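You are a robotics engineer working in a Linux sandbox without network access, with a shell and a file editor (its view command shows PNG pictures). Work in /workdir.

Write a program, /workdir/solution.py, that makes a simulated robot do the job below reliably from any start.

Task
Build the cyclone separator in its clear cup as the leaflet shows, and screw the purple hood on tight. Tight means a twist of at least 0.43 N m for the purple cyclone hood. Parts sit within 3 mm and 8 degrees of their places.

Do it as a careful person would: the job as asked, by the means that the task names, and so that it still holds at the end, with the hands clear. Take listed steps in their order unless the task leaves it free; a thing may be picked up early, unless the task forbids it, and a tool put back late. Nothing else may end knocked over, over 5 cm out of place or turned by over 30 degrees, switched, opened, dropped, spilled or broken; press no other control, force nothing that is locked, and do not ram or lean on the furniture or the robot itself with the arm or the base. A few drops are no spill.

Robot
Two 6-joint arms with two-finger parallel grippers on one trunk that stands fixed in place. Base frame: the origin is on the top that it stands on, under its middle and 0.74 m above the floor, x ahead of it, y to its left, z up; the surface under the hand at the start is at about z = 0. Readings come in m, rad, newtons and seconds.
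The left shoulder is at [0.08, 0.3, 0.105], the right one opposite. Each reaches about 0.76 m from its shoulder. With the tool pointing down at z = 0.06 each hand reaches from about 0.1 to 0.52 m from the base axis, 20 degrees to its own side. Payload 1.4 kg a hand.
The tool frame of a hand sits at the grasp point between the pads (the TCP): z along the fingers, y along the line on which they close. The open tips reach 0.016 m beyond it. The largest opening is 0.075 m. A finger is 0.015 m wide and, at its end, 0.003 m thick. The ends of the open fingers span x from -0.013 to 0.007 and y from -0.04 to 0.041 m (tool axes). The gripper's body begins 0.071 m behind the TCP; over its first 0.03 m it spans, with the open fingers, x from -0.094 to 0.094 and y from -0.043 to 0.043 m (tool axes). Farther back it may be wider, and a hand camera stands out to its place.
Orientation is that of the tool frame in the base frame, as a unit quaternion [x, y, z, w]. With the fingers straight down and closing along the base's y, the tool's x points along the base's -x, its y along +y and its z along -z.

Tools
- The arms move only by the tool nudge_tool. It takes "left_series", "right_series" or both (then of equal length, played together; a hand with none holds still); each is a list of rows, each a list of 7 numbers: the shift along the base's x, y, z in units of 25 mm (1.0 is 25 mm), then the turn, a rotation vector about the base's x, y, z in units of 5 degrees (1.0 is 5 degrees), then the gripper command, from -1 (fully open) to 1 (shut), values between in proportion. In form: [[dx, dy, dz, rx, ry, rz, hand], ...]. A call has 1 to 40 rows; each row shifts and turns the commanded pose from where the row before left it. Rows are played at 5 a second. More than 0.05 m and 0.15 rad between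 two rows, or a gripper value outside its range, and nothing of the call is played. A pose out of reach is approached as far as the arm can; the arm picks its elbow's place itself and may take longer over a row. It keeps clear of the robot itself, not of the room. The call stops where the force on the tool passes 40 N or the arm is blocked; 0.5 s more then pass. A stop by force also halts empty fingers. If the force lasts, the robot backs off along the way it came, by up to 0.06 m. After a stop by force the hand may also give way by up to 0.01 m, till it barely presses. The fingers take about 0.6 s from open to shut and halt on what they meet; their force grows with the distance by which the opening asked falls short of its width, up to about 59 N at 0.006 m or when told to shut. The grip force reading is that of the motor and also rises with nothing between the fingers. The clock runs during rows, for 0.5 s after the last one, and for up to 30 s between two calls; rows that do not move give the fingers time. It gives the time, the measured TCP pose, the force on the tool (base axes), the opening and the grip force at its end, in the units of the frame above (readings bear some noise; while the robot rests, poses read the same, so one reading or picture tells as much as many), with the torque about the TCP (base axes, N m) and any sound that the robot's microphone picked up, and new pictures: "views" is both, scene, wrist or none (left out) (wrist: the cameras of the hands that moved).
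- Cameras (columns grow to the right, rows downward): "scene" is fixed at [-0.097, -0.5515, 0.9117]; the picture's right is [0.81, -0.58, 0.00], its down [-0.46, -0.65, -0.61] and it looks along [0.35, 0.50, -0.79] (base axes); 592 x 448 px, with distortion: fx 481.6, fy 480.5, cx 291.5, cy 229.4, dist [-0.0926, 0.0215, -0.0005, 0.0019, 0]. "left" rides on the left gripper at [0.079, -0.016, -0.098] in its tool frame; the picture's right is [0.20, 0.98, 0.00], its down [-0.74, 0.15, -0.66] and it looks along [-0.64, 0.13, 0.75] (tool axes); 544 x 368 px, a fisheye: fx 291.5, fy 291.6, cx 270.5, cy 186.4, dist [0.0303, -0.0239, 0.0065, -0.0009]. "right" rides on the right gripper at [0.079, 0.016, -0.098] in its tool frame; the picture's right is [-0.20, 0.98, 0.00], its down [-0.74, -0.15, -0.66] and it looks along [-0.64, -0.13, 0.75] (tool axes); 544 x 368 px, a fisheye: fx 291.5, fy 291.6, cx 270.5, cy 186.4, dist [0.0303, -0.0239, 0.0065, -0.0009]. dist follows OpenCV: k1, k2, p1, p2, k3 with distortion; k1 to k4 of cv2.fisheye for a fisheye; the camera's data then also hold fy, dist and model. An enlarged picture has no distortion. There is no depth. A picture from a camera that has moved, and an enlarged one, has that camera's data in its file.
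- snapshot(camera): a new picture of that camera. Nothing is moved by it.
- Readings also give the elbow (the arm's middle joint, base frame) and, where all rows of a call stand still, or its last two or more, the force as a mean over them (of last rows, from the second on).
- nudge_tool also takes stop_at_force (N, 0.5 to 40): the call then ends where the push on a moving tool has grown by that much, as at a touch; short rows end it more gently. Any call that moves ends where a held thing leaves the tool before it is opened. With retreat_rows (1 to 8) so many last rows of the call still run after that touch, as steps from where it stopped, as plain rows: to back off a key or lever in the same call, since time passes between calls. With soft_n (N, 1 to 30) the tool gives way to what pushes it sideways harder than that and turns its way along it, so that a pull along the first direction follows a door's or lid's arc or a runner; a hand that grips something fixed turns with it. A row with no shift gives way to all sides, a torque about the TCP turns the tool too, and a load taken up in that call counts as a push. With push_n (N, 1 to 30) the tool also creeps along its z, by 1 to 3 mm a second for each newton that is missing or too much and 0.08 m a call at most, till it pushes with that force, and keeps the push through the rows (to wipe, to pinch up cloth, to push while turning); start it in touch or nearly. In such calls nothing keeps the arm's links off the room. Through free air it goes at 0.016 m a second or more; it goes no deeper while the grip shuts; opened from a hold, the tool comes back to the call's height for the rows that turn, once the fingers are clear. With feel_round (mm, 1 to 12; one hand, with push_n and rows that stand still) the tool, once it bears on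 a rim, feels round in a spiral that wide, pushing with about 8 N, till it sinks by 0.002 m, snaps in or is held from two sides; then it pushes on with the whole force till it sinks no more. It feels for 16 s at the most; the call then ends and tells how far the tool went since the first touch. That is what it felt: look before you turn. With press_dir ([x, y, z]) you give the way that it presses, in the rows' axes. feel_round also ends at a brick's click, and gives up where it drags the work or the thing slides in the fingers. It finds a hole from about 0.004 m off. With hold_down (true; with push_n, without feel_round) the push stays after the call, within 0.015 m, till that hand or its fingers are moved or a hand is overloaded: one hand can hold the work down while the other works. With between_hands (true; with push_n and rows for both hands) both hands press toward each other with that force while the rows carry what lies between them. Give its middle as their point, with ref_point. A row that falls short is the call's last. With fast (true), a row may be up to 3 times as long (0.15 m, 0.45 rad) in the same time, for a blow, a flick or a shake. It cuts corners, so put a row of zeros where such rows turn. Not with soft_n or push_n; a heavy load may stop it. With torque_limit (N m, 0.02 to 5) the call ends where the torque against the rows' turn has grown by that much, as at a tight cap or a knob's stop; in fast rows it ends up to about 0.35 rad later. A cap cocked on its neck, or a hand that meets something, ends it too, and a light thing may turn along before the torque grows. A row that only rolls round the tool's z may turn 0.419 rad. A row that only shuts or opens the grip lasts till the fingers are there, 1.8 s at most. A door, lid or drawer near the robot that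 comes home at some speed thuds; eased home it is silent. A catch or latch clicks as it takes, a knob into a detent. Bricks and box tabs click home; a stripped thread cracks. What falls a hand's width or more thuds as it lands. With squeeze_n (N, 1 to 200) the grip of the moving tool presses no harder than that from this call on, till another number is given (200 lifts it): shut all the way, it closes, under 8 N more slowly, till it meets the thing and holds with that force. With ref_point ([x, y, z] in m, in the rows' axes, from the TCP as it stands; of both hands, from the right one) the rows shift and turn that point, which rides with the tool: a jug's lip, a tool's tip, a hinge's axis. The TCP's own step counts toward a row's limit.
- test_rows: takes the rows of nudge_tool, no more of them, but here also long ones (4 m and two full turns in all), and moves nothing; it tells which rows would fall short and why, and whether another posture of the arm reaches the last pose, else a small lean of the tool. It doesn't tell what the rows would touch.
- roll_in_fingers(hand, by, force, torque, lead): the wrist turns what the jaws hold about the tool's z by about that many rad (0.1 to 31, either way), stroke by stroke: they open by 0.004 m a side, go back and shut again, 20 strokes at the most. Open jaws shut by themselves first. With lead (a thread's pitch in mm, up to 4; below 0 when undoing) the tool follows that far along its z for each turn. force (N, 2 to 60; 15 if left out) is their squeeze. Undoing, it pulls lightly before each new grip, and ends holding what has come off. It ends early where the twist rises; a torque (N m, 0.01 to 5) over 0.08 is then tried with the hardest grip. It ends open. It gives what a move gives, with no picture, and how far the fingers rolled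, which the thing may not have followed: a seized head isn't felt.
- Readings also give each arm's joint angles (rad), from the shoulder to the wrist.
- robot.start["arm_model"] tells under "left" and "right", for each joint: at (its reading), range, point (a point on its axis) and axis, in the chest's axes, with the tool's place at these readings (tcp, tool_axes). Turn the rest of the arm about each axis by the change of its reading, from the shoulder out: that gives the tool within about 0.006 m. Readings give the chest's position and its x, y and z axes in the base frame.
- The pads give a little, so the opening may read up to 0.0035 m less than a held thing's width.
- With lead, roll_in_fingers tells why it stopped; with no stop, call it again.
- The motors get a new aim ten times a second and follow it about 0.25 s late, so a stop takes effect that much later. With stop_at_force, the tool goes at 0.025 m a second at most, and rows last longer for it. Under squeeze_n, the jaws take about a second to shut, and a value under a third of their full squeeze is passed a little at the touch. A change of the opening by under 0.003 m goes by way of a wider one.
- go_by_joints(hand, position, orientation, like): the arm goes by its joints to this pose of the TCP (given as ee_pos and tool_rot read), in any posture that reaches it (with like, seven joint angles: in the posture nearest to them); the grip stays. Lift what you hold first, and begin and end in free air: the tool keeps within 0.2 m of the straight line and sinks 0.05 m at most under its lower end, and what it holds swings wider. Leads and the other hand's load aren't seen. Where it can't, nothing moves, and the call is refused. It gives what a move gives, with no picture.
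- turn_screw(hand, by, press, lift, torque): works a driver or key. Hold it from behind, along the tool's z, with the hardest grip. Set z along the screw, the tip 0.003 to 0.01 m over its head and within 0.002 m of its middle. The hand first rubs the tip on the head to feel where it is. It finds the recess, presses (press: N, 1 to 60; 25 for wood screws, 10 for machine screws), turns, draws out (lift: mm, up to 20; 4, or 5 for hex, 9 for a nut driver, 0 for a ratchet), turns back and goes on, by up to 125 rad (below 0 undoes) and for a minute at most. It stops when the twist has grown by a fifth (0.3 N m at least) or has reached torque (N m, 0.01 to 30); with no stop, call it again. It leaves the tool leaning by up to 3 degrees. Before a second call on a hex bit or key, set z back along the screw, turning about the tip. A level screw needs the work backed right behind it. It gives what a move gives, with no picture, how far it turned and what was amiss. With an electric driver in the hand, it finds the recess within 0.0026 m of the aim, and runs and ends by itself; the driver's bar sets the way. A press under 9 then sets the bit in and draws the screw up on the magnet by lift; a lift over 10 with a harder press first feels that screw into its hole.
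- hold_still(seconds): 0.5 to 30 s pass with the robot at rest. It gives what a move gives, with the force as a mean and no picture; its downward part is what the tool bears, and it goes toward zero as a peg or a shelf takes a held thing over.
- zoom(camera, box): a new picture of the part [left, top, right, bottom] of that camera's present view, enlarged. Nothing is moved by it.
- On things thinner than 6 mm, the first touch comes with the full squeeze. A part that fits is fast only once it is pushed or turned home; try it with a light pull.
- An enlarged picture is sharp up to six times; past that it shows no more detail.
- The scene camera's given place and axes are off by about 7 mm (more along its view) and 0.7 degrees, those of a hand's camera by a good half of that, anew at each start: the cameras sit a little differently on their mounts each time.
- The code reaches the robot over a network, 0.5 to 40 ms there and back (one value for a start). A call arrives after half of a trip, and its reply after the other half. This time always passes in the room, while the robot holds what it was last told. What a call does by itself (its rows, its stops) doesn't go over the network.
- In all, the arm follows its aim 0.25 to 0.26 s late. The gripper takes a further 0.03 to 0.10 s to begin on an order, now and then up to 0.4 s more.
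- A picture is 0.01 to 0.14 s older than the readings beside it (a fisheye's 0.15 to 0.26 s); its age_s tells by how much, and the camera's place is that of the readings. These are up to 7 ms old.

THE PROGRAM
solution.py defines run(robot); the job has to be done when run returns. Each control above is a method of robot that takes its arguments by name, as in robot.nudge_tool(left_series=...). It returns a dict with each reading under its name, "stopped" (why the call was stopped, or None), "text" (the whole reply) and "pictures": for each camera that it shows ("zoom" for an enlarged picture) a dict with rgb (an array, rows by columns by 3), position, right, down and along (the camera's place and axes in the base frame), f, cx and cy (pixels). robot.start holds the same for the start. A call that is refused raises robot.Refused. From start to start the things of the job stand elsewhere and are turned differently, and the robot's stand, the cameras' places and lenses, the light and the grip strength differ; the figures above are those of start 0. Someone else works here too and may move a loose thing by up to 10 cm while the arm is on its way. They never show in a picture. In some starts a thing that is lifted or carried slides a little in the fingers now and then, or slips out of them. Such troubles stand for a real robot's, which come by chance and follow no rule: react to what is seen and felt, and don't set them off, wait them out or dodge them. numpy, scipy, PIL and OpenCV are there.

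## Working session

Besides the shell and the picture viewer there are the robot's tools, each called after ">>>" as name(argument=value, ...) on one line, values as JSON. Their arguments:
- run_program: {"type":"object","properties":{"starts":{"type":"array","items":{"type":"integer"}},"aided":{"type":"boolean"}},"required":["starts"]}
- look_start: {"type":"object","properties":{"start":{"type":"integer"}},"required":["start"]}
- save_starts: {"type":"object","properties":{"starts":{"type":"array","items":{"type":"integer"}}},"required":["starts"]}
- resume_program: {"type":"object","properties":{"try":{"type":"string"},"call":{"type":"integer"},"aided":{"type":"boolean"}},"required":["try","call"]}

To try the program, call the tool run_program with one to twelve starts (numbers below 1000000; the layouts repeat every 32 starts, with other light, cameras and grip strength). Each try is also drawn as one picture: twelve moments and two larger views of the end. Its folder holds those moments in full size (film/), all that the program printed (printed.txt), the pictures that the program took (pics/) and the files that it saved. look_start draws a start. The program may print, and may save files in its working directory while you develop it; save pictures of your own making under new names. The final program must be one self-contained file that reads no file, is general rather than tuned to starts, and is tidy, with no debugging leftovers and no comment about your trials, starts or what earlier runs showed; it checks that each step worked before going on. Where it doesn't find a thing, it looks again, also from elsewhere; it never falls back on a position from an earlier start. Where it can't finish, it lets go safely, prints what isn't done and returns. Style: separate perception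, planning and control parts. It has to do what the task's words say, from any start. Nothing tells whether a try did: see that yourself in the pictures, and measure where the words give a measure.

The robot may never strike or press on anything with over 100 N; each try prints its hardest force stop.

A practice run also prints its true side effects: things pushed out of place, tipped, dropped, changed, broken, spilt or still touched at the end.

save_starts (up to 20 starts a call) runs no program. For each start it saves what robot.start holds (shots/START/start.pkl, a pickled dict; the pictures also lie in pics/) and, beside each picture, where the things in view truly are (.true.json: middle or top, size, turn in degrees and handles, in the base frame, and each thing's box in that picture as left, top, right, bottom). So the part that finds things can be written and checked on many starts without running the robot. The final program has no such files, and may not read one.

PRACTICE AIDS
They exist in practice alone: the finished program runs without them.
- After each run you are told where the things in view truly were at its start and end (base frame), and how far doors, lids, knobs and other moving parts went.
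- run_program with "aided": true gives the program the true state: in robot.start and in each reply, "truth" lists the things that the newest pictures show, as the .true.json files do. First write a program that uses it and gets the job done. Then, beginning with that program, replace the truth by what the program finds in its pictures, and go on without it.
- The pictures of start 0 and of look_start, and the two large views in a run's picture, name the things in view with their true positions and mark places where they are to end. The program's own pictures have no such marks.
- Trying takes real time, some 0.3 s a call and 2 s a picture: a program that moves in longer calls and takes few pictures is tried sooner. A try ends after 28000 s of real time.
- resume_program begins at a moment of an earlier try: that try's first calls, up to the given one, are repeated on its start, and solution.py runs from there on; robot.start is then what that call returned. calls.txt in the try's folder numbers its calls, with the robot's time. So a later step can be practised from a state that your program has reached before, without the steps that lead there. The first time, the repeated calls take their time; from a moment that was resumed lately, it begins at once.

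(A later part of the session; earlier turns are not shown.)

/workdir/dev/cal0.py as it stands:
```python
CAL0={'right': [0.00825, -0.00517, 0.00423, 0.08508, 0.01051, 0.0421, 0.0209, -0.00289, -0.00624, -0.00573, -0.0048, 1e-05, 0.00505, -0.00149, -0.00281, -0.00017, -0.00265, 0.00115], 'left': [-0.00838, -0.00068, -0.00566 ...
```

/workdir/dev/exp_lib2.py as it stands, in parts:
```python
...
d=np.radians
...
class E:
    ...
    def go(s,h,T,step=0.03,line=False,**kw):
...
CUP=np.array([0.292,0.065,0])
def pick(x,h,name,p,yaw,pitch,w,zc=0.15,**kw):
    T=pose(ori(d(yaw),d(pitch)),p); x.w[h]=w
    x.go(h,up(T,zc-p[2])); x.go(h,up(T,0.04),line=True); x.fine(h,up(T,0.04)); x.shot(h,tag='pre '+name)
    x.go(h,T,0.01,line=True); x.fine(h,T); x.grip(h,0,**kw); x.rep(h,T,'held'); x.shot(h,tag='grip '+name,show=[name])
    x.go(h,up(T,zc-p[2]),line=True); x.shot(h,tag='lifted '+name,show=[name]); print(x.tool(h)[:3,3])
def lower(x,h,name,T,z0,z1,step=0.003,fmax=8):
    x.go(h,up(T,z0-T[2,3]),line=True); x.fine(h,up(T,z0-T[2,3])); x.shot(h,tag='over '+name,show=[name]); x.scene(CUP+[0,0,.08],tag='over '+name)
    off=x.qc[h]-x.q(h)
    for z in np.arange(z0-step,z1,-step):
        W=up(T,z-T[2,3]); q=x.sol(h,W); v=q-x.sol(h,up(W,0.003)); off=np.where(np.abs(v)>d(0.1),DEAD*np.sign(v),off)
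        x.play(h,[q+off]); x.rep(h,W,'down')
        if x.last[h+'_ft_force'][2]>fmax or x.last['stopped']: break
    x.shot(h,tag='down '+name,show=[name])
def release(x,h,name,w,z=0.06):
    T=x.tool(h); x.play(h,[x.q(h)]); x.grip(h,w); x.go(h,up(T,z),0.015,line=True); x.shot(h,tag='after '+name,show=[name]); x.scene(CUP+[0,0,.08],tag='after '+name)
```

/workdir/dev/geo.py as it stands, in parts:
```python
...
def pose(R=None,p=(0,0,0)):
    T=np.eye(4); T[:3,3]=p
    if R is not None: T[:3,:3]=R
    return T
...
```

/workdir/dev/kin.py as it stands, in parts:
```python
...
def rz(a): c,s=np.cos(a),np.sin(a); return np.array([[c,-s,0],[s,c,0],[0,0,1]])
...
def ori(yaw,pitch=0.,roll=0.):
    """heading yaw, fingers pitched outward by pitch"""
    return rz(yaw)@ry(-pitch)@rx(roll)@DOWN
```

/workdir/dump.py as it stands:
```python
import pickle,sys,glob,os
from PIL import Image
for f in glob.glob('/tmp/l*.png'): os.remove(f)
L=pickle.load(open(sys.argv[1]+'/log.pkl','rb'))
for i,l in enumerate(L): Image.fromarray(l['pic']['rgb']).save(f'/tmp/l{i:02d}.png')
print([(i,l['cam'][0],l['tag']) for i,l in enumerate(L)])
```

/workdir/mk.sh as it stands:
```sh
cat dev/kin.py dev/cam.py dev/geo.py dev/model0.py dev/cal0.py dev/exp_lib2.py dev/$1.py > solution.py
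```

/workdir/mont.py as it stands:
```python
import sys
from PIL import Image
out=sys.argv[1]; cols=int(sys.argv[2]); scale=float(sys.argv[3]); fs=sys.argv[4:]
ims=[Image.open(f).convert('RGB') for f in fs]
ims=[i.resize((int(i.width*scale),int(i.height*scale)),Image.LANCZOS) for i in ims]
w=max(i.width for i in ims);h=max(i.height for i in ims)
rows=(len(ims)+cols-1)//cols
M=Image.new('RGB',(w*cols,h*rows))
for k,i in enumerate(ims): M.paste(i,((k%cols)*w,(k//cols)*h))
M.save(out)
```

```bash
cd /workdir; d=$(ls -d runs/* | tail -1); echo $d; grep -v '^ *$' $d/printed.txt | cut -c1-900; python3 dump.py runs/009_start0 >/dev/null; python3 mont.py /tmp/m.png 3 1 /tmp/l0{0,1,3,5,6,7}.png
```

```text
runs/010_start0
   1.8 go l z 199.6 err [ 0.3 -0.7 -0.4] [-0.1  0.2 -0.1] F [0.0, 0.2, -0.8] M [-0.04, 0.04, 0.03] w 0.0753 0.1 
   3.7 go r z 198.8 err [-0.5 -0.9 -1.2] [-0.2  0.3 -0.3] F [1.3, 0.7, 1.2] M [0.0, 0.02, -0.03] w 0.0751 0.1 
0.1577930450439453 {'stopped': None, 'text': "left hand would fall short: row 5, 6 (row 5: the arm would meet the robot's body; short by 0.011 m and 0.0 rad; no clear posture reaches the last pose from here; it does with the tool turned by [-0.244, -0.035, -0.105] rad about the base axes)", 'left hand would fall short': "row 5, 6 (row 5: the arm would meet the robot's body; short by 0.011 m and 0.0 rad; no clear posture reaches the last pose from here; it does with the tool turned by [-0.244, -0.035, -0.105] rad about the base axes)", 'truth': [{'name': 'grey dust tube', 'centre': [0.443, 0.103, 0.034], 'size': [0.051, 0.051, 0.067], 'yaw': 120.0, 'tilt': 0, 'foot_top_z': [0.0, 0.067]}, {'name': 'orange dust skirt', 'centre': [0.258, 0.349, 0.014], 'size': [0.1, 0.1, 0.028], 'yaw': 76.0, 'tilt': 0, 'foot_top_z': [0.0, 0.028]}, {'name': 'mesh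 shroud', 'centre': [0.442, 0.268, 0.025], 'siz
0.1318526268005371 {'stopped': None, 'text': 'every row is in reach', 'every row is in reach': '', 'truth': [{'name': 'grey dust tube', 'centre': [0.443, 0.103, 0.034], 'size': [0.051, 0.051, 0.067], 'yaw': 120.0, 'tilt': 0, 'foot_top_z': [0.0, 0.067]}, {'name': 'orange dust skirt', 'centre': [0.258, 0.349, 0.014], 'size': [0.1, 0.1, 0.028], 'yaw': 76.0, 'tilt': 0, 'foot_top_z': [0.0, 0.028]}, {'name': 'mesh shroud', 'centre': [0.442, 0.268, 0.025], 'size': [0.121, 0.121, 0.05], 'yaw': 62.0, 'tilt': 0, 'foot_top_z': [0.0, 0.05]}, {'name': 'white cone deck', 'centre': [0.455, 0.441, 0.01], 'size': [0.104, 0.102, 0.02], 'yaw': 142.0, 'tilt': 0, 'foot_top_z': [0.0, 0.02]}, {'name': 'yellow cyclone cone', 'centre': [0.076, -0.092, 0.027], 'size': [0.024, 0.023, 0.054], 'yaw': 170.0, 'tilt': 0, 'foot_top_z': [0.0, 0.054]}, {'name': 'yellow cyclone cone', 'centre': [0.217, 0.243, 0.027], 'size
0.13726806640625 {'stopped': None, 'text': 'every row is in reach', 'every row is in reach': '', 'truth': [{'name': 'grey dust tube', 'centre': [0.443, 0.103, 0.034], 'size': [0.051, 0.051, 0.067], 'yaw': 120.0, 'tilt': 0, 'foot_top_z': [0.0, 0.067]}, {'name': 'orange dust skirt', 'centre': [0.258, 0.349, 0.014], 'size': [0.1, 0.1, 0.028], 'yaw': 76.0, 'tilt': 0, 'foot_top_z': [0.0, 0.028]}, {'name': 'mesh shroud', 'centre': [0.442, 0.268, 0.025], 'size': [0.121, 0.121, 0.05], 'yaw': 62.0, 'tilt': 0, 'foot_top_z': [0.0, 0.05]}, {'name': 'white cone deck', 'centre': [0.455, 0.441, 0.01], 'size': [0.104, 0.102, 0.02], 'yaw': 142.0, 'tilt': 0, 'foot_top_z': [0.0, 0.02]}, {'name': 'yellow cyclone cone', 'centre': [0.076, -0.092, 0.027], 'size': [0.024, 0.023, 0.054], 'yaw': 170.0, 'tilt': 0, 'foot_top_z': [0.0, 0.054]}, {'name': 'yellow cyclone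 cone', 'centre': [0.217, 0.243, 0.027], 'size':
0.15456748008728027 {'stopped': None, 'text': 'every row is in reach', 'every row is in reach': '', 'truth': [{'name': 'grey dust tube', 'centre': [0.443, 0.103, 0.034], 'size': [0.051, 0.051, 0.067], 'yaw': 120.0, 'tilt': 0, 'foot_top_z': [0.0, 0.067]}, {'name': 'orange dust skirt', 'centre': [0.258, 0.349, 0.014], 'size': [0.1, 0.1, 0.028], 'yaw': 76.0, 'tilt': 0, 'foot_top_z': [0.0, 0.028]}, {'name': 'mesh shroud', 'centre': [0.442, 0.268, 0.025], 'size': [0.121, 0.121, 0.05], 'yaw': 62.0, 'tilt': 0, 'foot_top_z': [0.0, 0.05]}, {'name': 'white cone deck', 'centre': [0.455, 0.441, 0.01], 'size': [0.104, 0.102, 0.02], 'yaw': 142.0, 'tilt': 0, 'foot_top_z': [0.0, 0.02]}, {'name': 'yellow cyclone cone', 'centre': [0.076, -0.092, 0.027], 'size': [0.024, 0.023, 0.054], 'yaw': 170.0, 'tilt': 0, 'foot_top_z': [0.0, 0.054]}, {'name': 'yellow cyclone cone', 'centre': [0.217, 0.243, 0.027], 'siz
0.13814926147460938 {'stopped': None, 'text': 'every row is in reach', 'every row is in reach': '', 'truth': [{'name': 'grey dust tube', 'centre': [0.443, 0.103, 0.034], 'size': [0.051, 0.051, 0.067], 'yaw': 120.0, 'tilt': 0, 'foot_top_z': [0.0, 0.067]}, {'name': 'orange dust skirt', 'centre': [0.258, 0.349, 0.014], 'size': [0.1, 0.1, 0.028], 'yaw': 76.0, 'tilt': 0, 'foot_top_z': [0.0, 0.028]}, {'name': 'mesh shroud', 'centre': [0.442, 0.268, 0.025], 'size': [0.121, 0.121, 0.05], 'yaw': 62.0, 'tilt': 0, 'foot_top_z': [0.0, 0.05]}, {'name': 'white cone deck', 'centre': [0.455, 0.441, 0.01], 'size': [0.104, 0.102, 0.02], 'yaw': 142.0, 'tilt': 0, 'foot_top_z': [0.0, 0.02]}, {'name': 'yellow cyclone cone', 'centre': [0.076, -0.092, 0.027], 'size': [0.024, 0.023, 0.054], 'yaw': 170.0, 'tilt': 0, 'foot_top_z': [0.0, 0.054]}, {'name': 'yellow cyclone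 cone', 'centre': [0.217, 0.243, 0.027], 'siz
0.15351080894470215 {'stopped': None, 'text': "right hand would fall short: row 1 (row 1: the arm would meet the robot's body; short by 0.044 m and 0.07 rad; no clear posture reaches the last pose from here; it does with the tool turned by [0.0, 0.524, 0.0] rad about the base axes)", 'right hand would fall short': "row 1 (row 1: the arm would meet the robot's body; short by 0.044 m and 0.07 rad; no clear posture reaches the last pose from here; it does with the tool turned by [0.0, 0.524, 0.0] rad about the base axes)", 'truth': [{'name': 'grey dust tube', 'centre': [0.443, 0.103, 0.034], 'size': [0.051, 0.051, 0.067], 'yaw': 120.0, 'tilt': 0, 'foot_top_z': [0.0, 0.067]}, {'name': 'orange dust skirt', 'centre': [0.258, 0.349, 0.014], 'size': [0.1, 0.1, 0.028], 'yaw': 76.0, 'tilt': 0, 'foot_top_z': [0.0, 0.028]}, {'name': 'mesh shroud', 'centre': [0.442, 0.268, 0.025], 'size': [0.121, 0.1
0.15786480903625488 {'stopped': None, 'text': "right hand would fall short: row 1 (row 1: the arm would meet the robot's body; short by 0.019 m and 0.122 rad; no clear posture reaches the last pose from here; it does with the tool turned by [0.0, 0.262, 0.0] rad about the base axes)", 'right hand would fall short': "row 1 (row 1: the arm would meet the robot's body; short by 0.019 m and 0.122 rad; no clear posture reaches the last pose from here; it does with the tool turned by [0.0, 0.262, 0.0] rad about the base axes)", 'truth': [{'name': 'grey dust tube', 'centre': [0.443, 0.103, 0.034], 'size': [0.051, 0.051, 0.067], 'yaw': 120.0, 'tilt': 0, 'foot_top_z': [0.0, 0.067]}, {'name': 'orange dust skirt', 'centre': [0.258, 0.349, 0.014], 'size': [0.1, 0.1, 0.028], 'yaw': 76.0, 'tilt': 0, 'foot_top_z': [0.0, 0.028]}, {'name': 'mesh shroud', 'centre':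 [0.442, 0.268, 0.025], 'size': [0.121, 0
0.1626126766204834 {'stopped': None, 'text': "right hand would fall short: row 1 (row 1: the arm can't take that pose from this posture; short by 0.062 m and 0.122 rad; no clear posture reaches the last pose from here; it does with the tool turned by [0.227, -0.14, 0.0] rad about the base axes)", 'right hand would fall short': "row 1 (row 1: the arm can't take that pose from this posture; short by 0.062 m and 0.122 rad; no clear posture reaches the last pose from here; it does with the tool turned by [0.227, -0.14, 0.0] rad about the base axes)", 'truth': [{'name': 'grey dust tube', 'centre': [0.443, 0.103, 0.034], 'size': [0.051, 0.051, 0.067], 'yaw': 120.0, 'tilt': 0, 'foot_top_z': [0.0, 0.067]}, {'name': 'orange dust skirt', 'centre': [0.258, 0.349, 0.014], 'size': [0.1, 0.1, 0.028], 'yaw': 76.0, 'tilt': 0, 'foot_top_z': [0.0, 0.028]}, {'name': 'mesh shroud', 'centre': [0.442, 0.268, 
```

View /tmp/m.png

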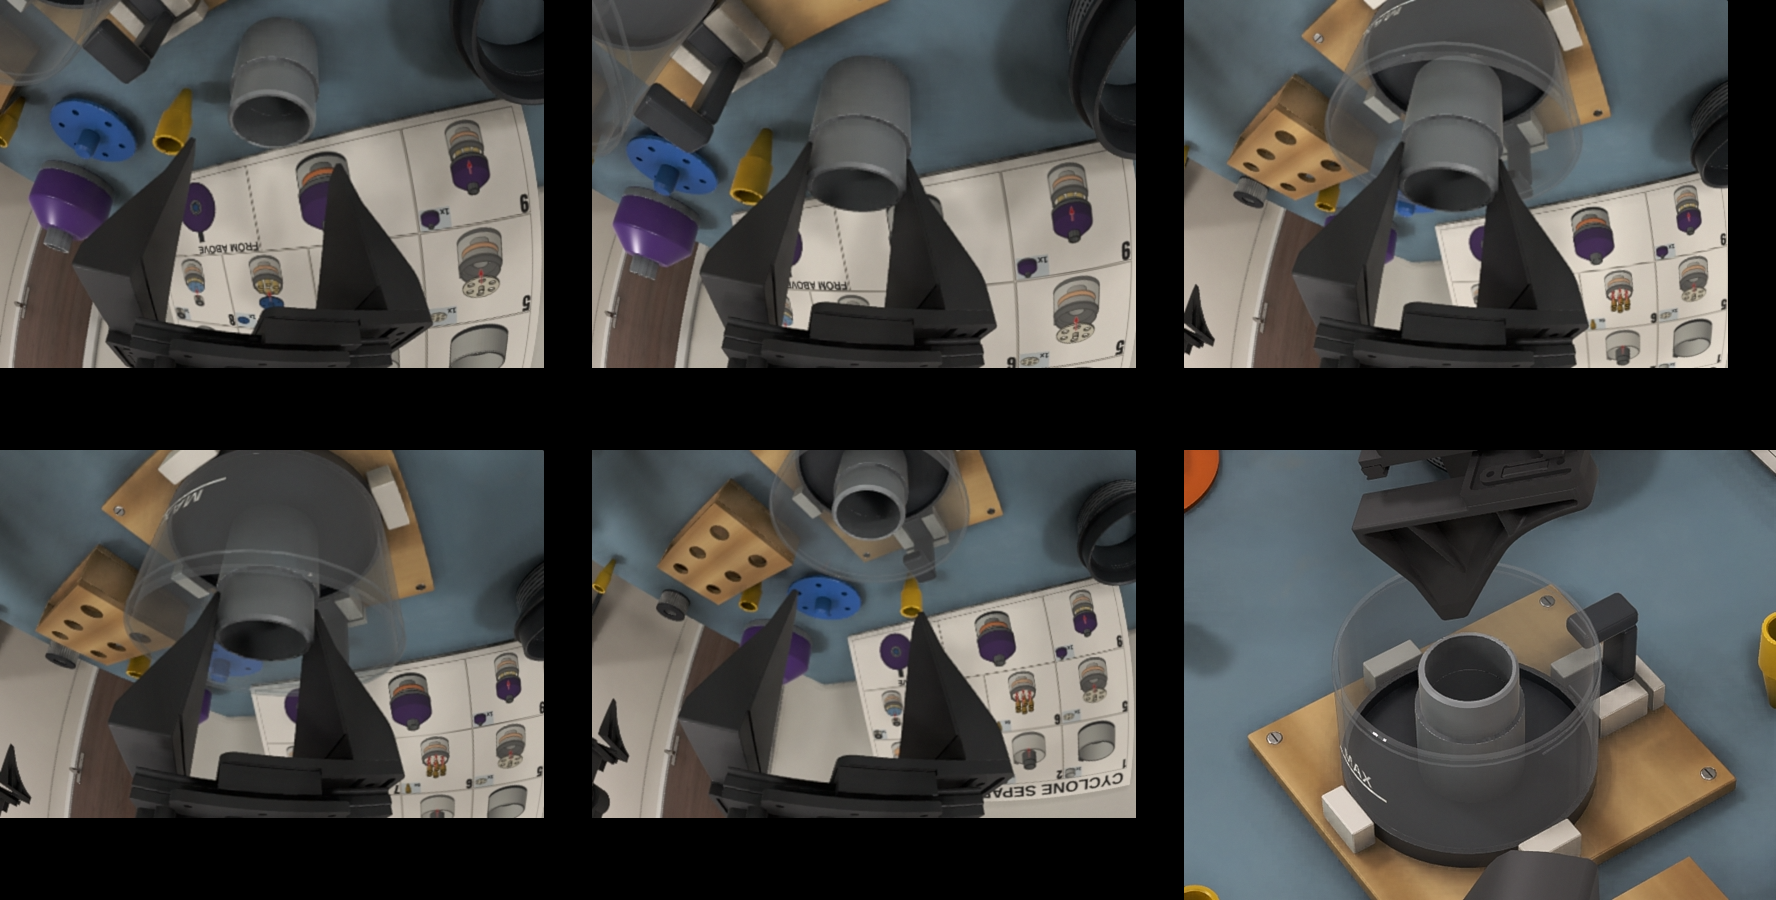

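```bash
cd /workdir
sed -n 36,46p runs/009_start0/calls.txt
cat > dev/e6.py <<'EOF'
def script(x,robot):
    h='left'
    pick(x,h,'skirt',(0.258,0.349,0.034),10,5,0.072,zc=0.16)
    T=pose(ori(d(-45),d(5)),CUP+[0,0,0.16]); x.go(h,T)
    lower(x,h,'skirt',T,0.11,0.05,fmax=12); release(x,h,'skirt',0.066,0.06)
    pick(x,h,'shroud',np.array([0.442,0.268,0.05])+rz(d(-10))@[0,0.055,0],-10,22,0.03,zc=0.17)
    T=pose(ori(d(-40),d(22)),CUP+[0,0,0.17]+rz(d(-40))@[0,0.055,0]); x.go(h,T)
    lower(x,h,'shroud',T,0.15,0.06,fmax=25); release(x,h,'shroud',0.02,0.05)
EOF
sh mk.sh e6
```

```text
36 34.8 s nudge_tool
37 35.5 s nudge_tool
38 36.2 s nudge_tool
39 37.0 s nudge_tool
40 37.7 s nudge_tool
41 37.8 s snapshot
42 38.5 s nudge_tool
43 39.8 s nudge_tool
44 41.8 s nudge_tool
45 41.8 s snapshot
46 41.8 s zoom
```

>>> resume_program(try="runs/009_start0", call=44, aided=true)

```text
start 0: the program ran to its end; ended at 129 s after 107 calls; force stops 0; side effects: none; picture: runs/011_start0/film.png
truly, at the start (base frame, m): grey dust tube middle [0.443, 0.103, 0.034], turned 120.0 degrees; orange dust skirt middle [0.258, 0.349, 0.014], turned 76.0 degrees; mesh shroud middle [0.442, 0.268, 0.025], turned 62.0 degrees; white cone deck middle [0.455, 0.441, 0.01], turned 142.0 degrees; yellow cyclone cone middle [0.076, -0.092, 0.027], turned 170.0 degrees; yellow cyclone cone middle [0.217, 0.243, 0.027], turned 12.0 degrees; yellow cyclone cone middle [0.13, 0.036, 0.027], turned -100.0 degrees; yellow cyclone cone middle [0.346, -0.145, 0.027], turned 173.0 degrees; yellow cyclone cone middle [0.172, -0.335, 0.027], turned -73.0 degrees; yellow cyclone cone middle [0.445, 0.02, 0.027], turned 63.0 degrees; blue vortex disc middle [0.427, -0.1, 0.018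], turned -90.0 degrees; small pleated cartridge middle [0.301, -0.335, 0.015], turned 140.0 degrees; purple cyclone hood middle [0.489, -0.269, 0.053], turned -121.0 degrees; cone stand middle [0.282, -0.13, 0.02], turned -90.0 degrees; clear cyclone cup middle [0.308, 0.065, 0.049], turned -90.0 degrees; cyclone leaflet middle [0.636, 0.065, 0.133], turned -90.0 degrees
truly, at the end (base frame, m): grey dust tube middle [0.292, 0.064, 0.048], turned 115.0 degrees; orange dust skirt middle [0.293, 0.063, 0.059], turned 21.0 degrees; mesh shroud middle [0.292, 0.064, 0.084], turned 34.0 degrees; white cone deck middle [0.455, 0.441, 0.01], turned 142.0 degrees; yellow cyclone cone middle [0.076, -0.092, 0.027], turned 170.0 degrees; yellow cyclone cone middle [0.217, 0.243, 0.027], turned 12.0 degrees; yellow cyclone cone middle [0.13, 0.036, 0.027], turned -100.0 degrees; yellow cyclone cone middle [0.346, -0.145, 0.027], turned 173.0 degrees; yellow cyclone cone middle [0.172, -0.335, 0.027], turned -73.0 degrees; yellow cyclone cone middle [0.445, 0.02, 0.027], turned 63.0 degrees; blue vortex disc middle [0.427, -0.1, 0.018], turned -90.0 degrees; small pleated cartridge middle [0.301, -0.335, 0.015], turned 140.0 degrees; purple cyclone hood middle [0.489, -0.269, 0.053], turned -121.0 degrees; clear cyclone cup middle [0.308, 0.065, 0.049], turned -90.0 degrees; cone stand middle [0.282, -0.13, 0.02], turned -90.0 degrees; cyclone leaflet middle [0.636, 0.065, 0.133], turned -90.0 degrees
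```

```bash
cd /workdir; d=$(ls -d runs/* | tail -1); echo $d; grep -v '^ *$' $d/printed.txt | grep -v " go \| fine" | sed 's/ M \[[^]]*\]//' | cut -c1-170; python3 dump.py $d; tail -3 $d/calls.txt
```

```text
runs/011_start0
   grip 0 0.0527 59.0
  54.9 held l z 34.6 err [1.  0.6 0.6] [ 0.1 -0.3  0.3] F [0.4, -0.8, -0.9] w 0.0527 59.0 
   TRUE orange dust skirt [0.259, 0.348, 0.015] 76.0 0 [0.001, 0.029]
   TRUE orange dust skirt [0.258, 0.348, 0.139] 76.0 1 [0.124, 0.154]
[0.25689248 0.3483981  0.15874392]
   TRUE orange dust skirt [0.292, 0.063, 0.089] 20.0 1 [0.075, 0.104]
  64.4 down l z 110.2 err [ 1.1 -0.6  3.2] [0.2 0.1 0. ] F [-0.1, -0.8, -0.5] w 0.0527 58.7 
  65.1 down l z 108.3 err [ 2.  -1.5  4.3] [-0.  -0.1  0. ] F [0.2, -1.5, 1.0] w 0.0527 58.5 
  65.8 down l z 105.3 err [ 2.  -1.5  4.3] [-0.  -0.1  0. ] F [-0.4, -1.0, 0.3] w 0.0527 59.0 
  66.6 down l z 102.3 err [ 2.  -1.4  4.3] [-0.  -0.1  0. ] F [0.4, -0.9, 0.6] w 0.0527 58.9 
  67.3 down l z 99.1 err [ 1.3 -0.6  4.1] [0.2 0.  0. ] F [0.5, -0.7, -0.2] w 0.0527 59.0 
  68.0 down l z 97.3 err [ 1.6 -1.   5.3] [ 0.1 -0.   0.1] F [0.4, -0.3, 0.8] w 0.0527 59.0 
  68.8 down l z 94.2 err [ 1.  -1.3  5.2] [ 0.1 -0.   0. ] F [1.0, -0.9, 0.5] w 0.0527 58.8 
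  69.5 down l z 91.7 err [ 1.3 -1.6  5.7] [-0.  -0.1  0. ] F [-0.3, -1.2, 0.3] w 0.0527 58.8 
  70.2 down l z 88.9 err [ 1.7 -1.   5.9] [-0.  -0.1  0.1] F [0.6, -0.1, 0.2] w 0.0527 58.7 
  71.0 down l z 87.1 err [ 1.5 -1.7  7.1] [-0.1 -0.2  0. ] F [0.4, -1.4, 0.0] w 0.0527 59.1 
  71.7 down l z 84.5 err [ 1.7 -1.8  7.5] [-0.2 -0.3  0. ] F [0.0, -0.7, 0.3] w 0.0527 59.1 
  72.5 down l z 80.5 err [ 1.8 -0.9  6.5] [-0.1 -0.2  0. ] F [0.8, -0.3, 1.6] w 0.0527 59.0 
  73.2 down l z 79.8 err [ 1.9 -1.   8.8] [-0.2 -0.3  0. ] F [1.8, -1.3, 4.6] w 0.0527 59.2 
  73.9 down l z 79.7 err [ 1.4 -1.5 11.7] [-0.2 -0.3  0. ] F [-0.4, -0.6, 5.2] w 0.0527 58.9 
  74.7 down l z 78.8 err [ 1.2 -1.2 13.8] [-0.1 -0.2  0. ] F [1.0, -0.2, 11.3] w 0.0527 59.2 
  75.4 down l z 78.8 err [ 1.3 -1.1 16.8] [-0.2 -0.1 -0. ] F [0.6, -0.2, 11.6] w 0.0527 58.6 
  76.2 down l z 78.6 err [ 1.5 -1.2 19.6] [-0.4 -0.2 -0. ] F [0.9, 0.0, 14.8] w 0.0527 58.9 
   TRUE orange dust skirt [0.293, 0.063, 0.059] 21.0 0 [0.045, 0.073]
   grip 0.066 0.0659 0.1
   TRUE orange dust skirt [0.293, 0.064, 0.059] 21.0 0 [0.045, 0.073]
   grip 0 0.0029 58.9
  94.9 held l z 50.6 err [ 0.9 -0.5  0.6] [ 0.3 -0.1 -0.1] F [-0.4, 0.2, -0.7] w 0.0029 58.9 
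   TRUE mesh shroud [0.445, 0.268, 0.026] 65.0 0 [0.0, 0.051]
   TRUE mesh shroud [0.447, 0.268, 0.143] 65.0 1 [0.116, 0.169]
[0.45302567 0.32366222 0.16733161]
   TRUE mesh shroud [0.295, 0.063, 0.125] 34.0 1 [0.098, 0.151]
 104.7 down l z 151.8 err [-0.1 -0.5  4.8] [-0.1  0.  -0.1] F [1.4, -0.8, 0.4] w 0.0029 59.2 
 105.4 down l z 149.1 err [-0.3  0.5  5.1] [-0.1  0.  -0. ] F [1.3, -0.6, 0.1] w 0.0029 59.0 
 106.1 down l z 146.4 err [-0.3 -0.3  5.4] [-0.2 -0.  -0.1] F [0.3, -1.0, -0.3] w 0.0029 59.2 
 106.9 down l z 142.9 err [-1.8  0.1  4.9] [-0.   0.1 -0.2] F [0.8, -0.9, -1.0] w 0.0029 59.0 
 107.6 down l z 141.1 err [-0.5 -0.   6.1] [-0.2 -0.  -0.1] F [1.0, -1.1, -0.2] w 0.0029 59.7 
 108.3 down l z 137.8 err [-0.5  0.   5.8] [-0.1  0.  -0.1] F [1.2, -0.9, 0.6] w 0.0029 59.2 
 109.1 down l z 135.8 err [-0.6 -0.7  6.8] [-0.2 -0.  -0.2] F [2.2, -1.3, -0.4] w 0.0029 58.9 
 109.8 down l z 132.4 err [-1.1 -0.3  6.4] [-0.1  0.1 -0.2] F [1.1, -1.0, 0.2] w 0.0029 59.0 
 110.5 down l z 128.7 err [-0.4  0.   5.7] [-0.1  0.1 -0.1] F [2.0, -0.8, -0.4] w 0.0029 58.5 
 111.3 down l z 126.6 err [-0.2 -0.1  6.6] [-0.2 -0.1 -0.1] F [2.0, -1.1, -1.0] w 0.0029 59.1 
 112.0 down l z 123.5 err [-0.3  0.1  6.5] [-0.2 -0.  -0.1] F [1.0, -1.1, -1.1] w 0.0029 59.1 
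 112.8 down l z 121.2 err [ 0.7 -0.6  7.2] [-0.3 -0.3 -0.1] F [1.1, -0.1, -0.3] w 0.0029 58.8 
 113.5 down l z 117.4 err [-0.3  0.2  6.4] [-0.2 -0.  -0.1] F [1.0, -1.3, -0.2] w 0.0029 59.1 
 114.2 down l z 115.3 err [ 0.2 -0.2  7.3] [-0.3 -0.2 -0.1] F [1.2, -1.4, 0.1] w 0.0029 59.2 
 115.0 down l z 113.6 err [ 0.2 -0.2  8.6] [-0.3 -0.2 -0.1] F [0.0, -0.6, 0.5] w 0.0029 58.8 
 115.7 down l z 109.7 err [-1.3  1.   7.7] [-0.   0.1 -0.1] F [0.7, -0.2, 0.1] w 0.0029 59.0 
 116.4 down l z 108.8 err [-1.   0.6  9.8] [-0.1  0.1 -0. ] F [0.0, -0.2, 2.4] w 0.0029 59.3 
 117.2 down l z 108.4 err [-1.1  0.8 12.4] [-0.3 -0.3 -0.1] F [-0.6, -1.0, 6.1] w 0.0029 58.9 
 117.9 down l z 108.5 err [-1.2  0.9 15.5] [-0.4 -0.4 -0.1] F [-0.4, 0.3, 5.6] w 0.0029 59.0 
 118.6 down l z 109.3 err [-1.3  0.9 19.3] [-1. -1. -0.] F [0.4, 0.5, 6.9] w 0.0029 58.8 
 119.4 down l z 109.1 err [-1.6  0.7 22.1] [-1.2 -1.2 -0.1] F [0.4, 1.7, 8.6] w 0.0029 58.9 
 120.1 down l z 108.4 err [-1.   1.2 24.4] [-1.2 -1.3 -0.1] F [0.1, -0.1, 10.7] w 0.0029 59.1 
 120.8 down l z 107.2 err [-1.9  0.2 26.2] [-1.3 -1.4 -0.3] F [-3.5, 3.3, 16.5] w 0.0029 59.0 
 121.6 down l z 107.3 err [-1.6 -0.1 29.3] [-1.4 -1.4 -0.2] F [-4.0, 2.8, 19.1] w 0.0029 58.8 
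 122.3 down l z 106.8 err [-1.8  0.  31.8] [-1.3 -1.4 -0.2] F [-3.8, 3.1, 21.5] w 0.0029 59.5 
 123.0 down l z 106.5 err [-1.9  0.1 34.5] [-1.5 -1.6 -0.2] F [-4.5, 3.6, 22.2] w 0.0029 58.9 
 123.8 down l z 104.4 err [-1.6  0.1 35.4] [-1.5 -1.7 -0.3] F [-3.7, 5.0, 23.4] w 0.0029 59.0 
 124.5 down l z 103.8 err [-1.5 -0.4 37.8] [-1.6 -1.8 -0.4] F [-4.8, 4.5, 24.0] w 0.0029 59.0 
 125.3 down l z 103.1 err [-1.4 -0.1 40.1] [-1.7 -1.9 -0.3] F [-7.1, 5.7, 27.2] w 0.0029 58.9 
   TRUE mesh shroud [0.293, 0.064, 0.085] 34.0 2 [0.058, 0.113]
   grip 0.02 0.02 0.1
   TRUE mesh shroud [0.292, 0.064, 0.084] 34.0 0 [0.059, 0.109]
[(0, 'l', 'pre skirt'), (1, 'l', 'grip skirt'), (2, 'l', 'lifted skirt'), (3, 'l', 'over skirt'), (4, 's', 'over skirt'), (5, 'l', 'down skirt'), (6, 'l', 'after skirt'), (7, 's', 'after skirt'), (8, 'l', 'pre shroud'), (9, 'l', 'grip shroud'), (10, 'l', 'lifted shroud'), (11, 'l', 'over shroud'), (12, 's', 'over shroud'), (13, 'l', 'down shroud'), (14, 'l', 'after shroud'), (15, 's', 'after shroud')]
149 129.0 s nudge_tool
150 129.0 s snapshot
151 129.0 s zoom
```

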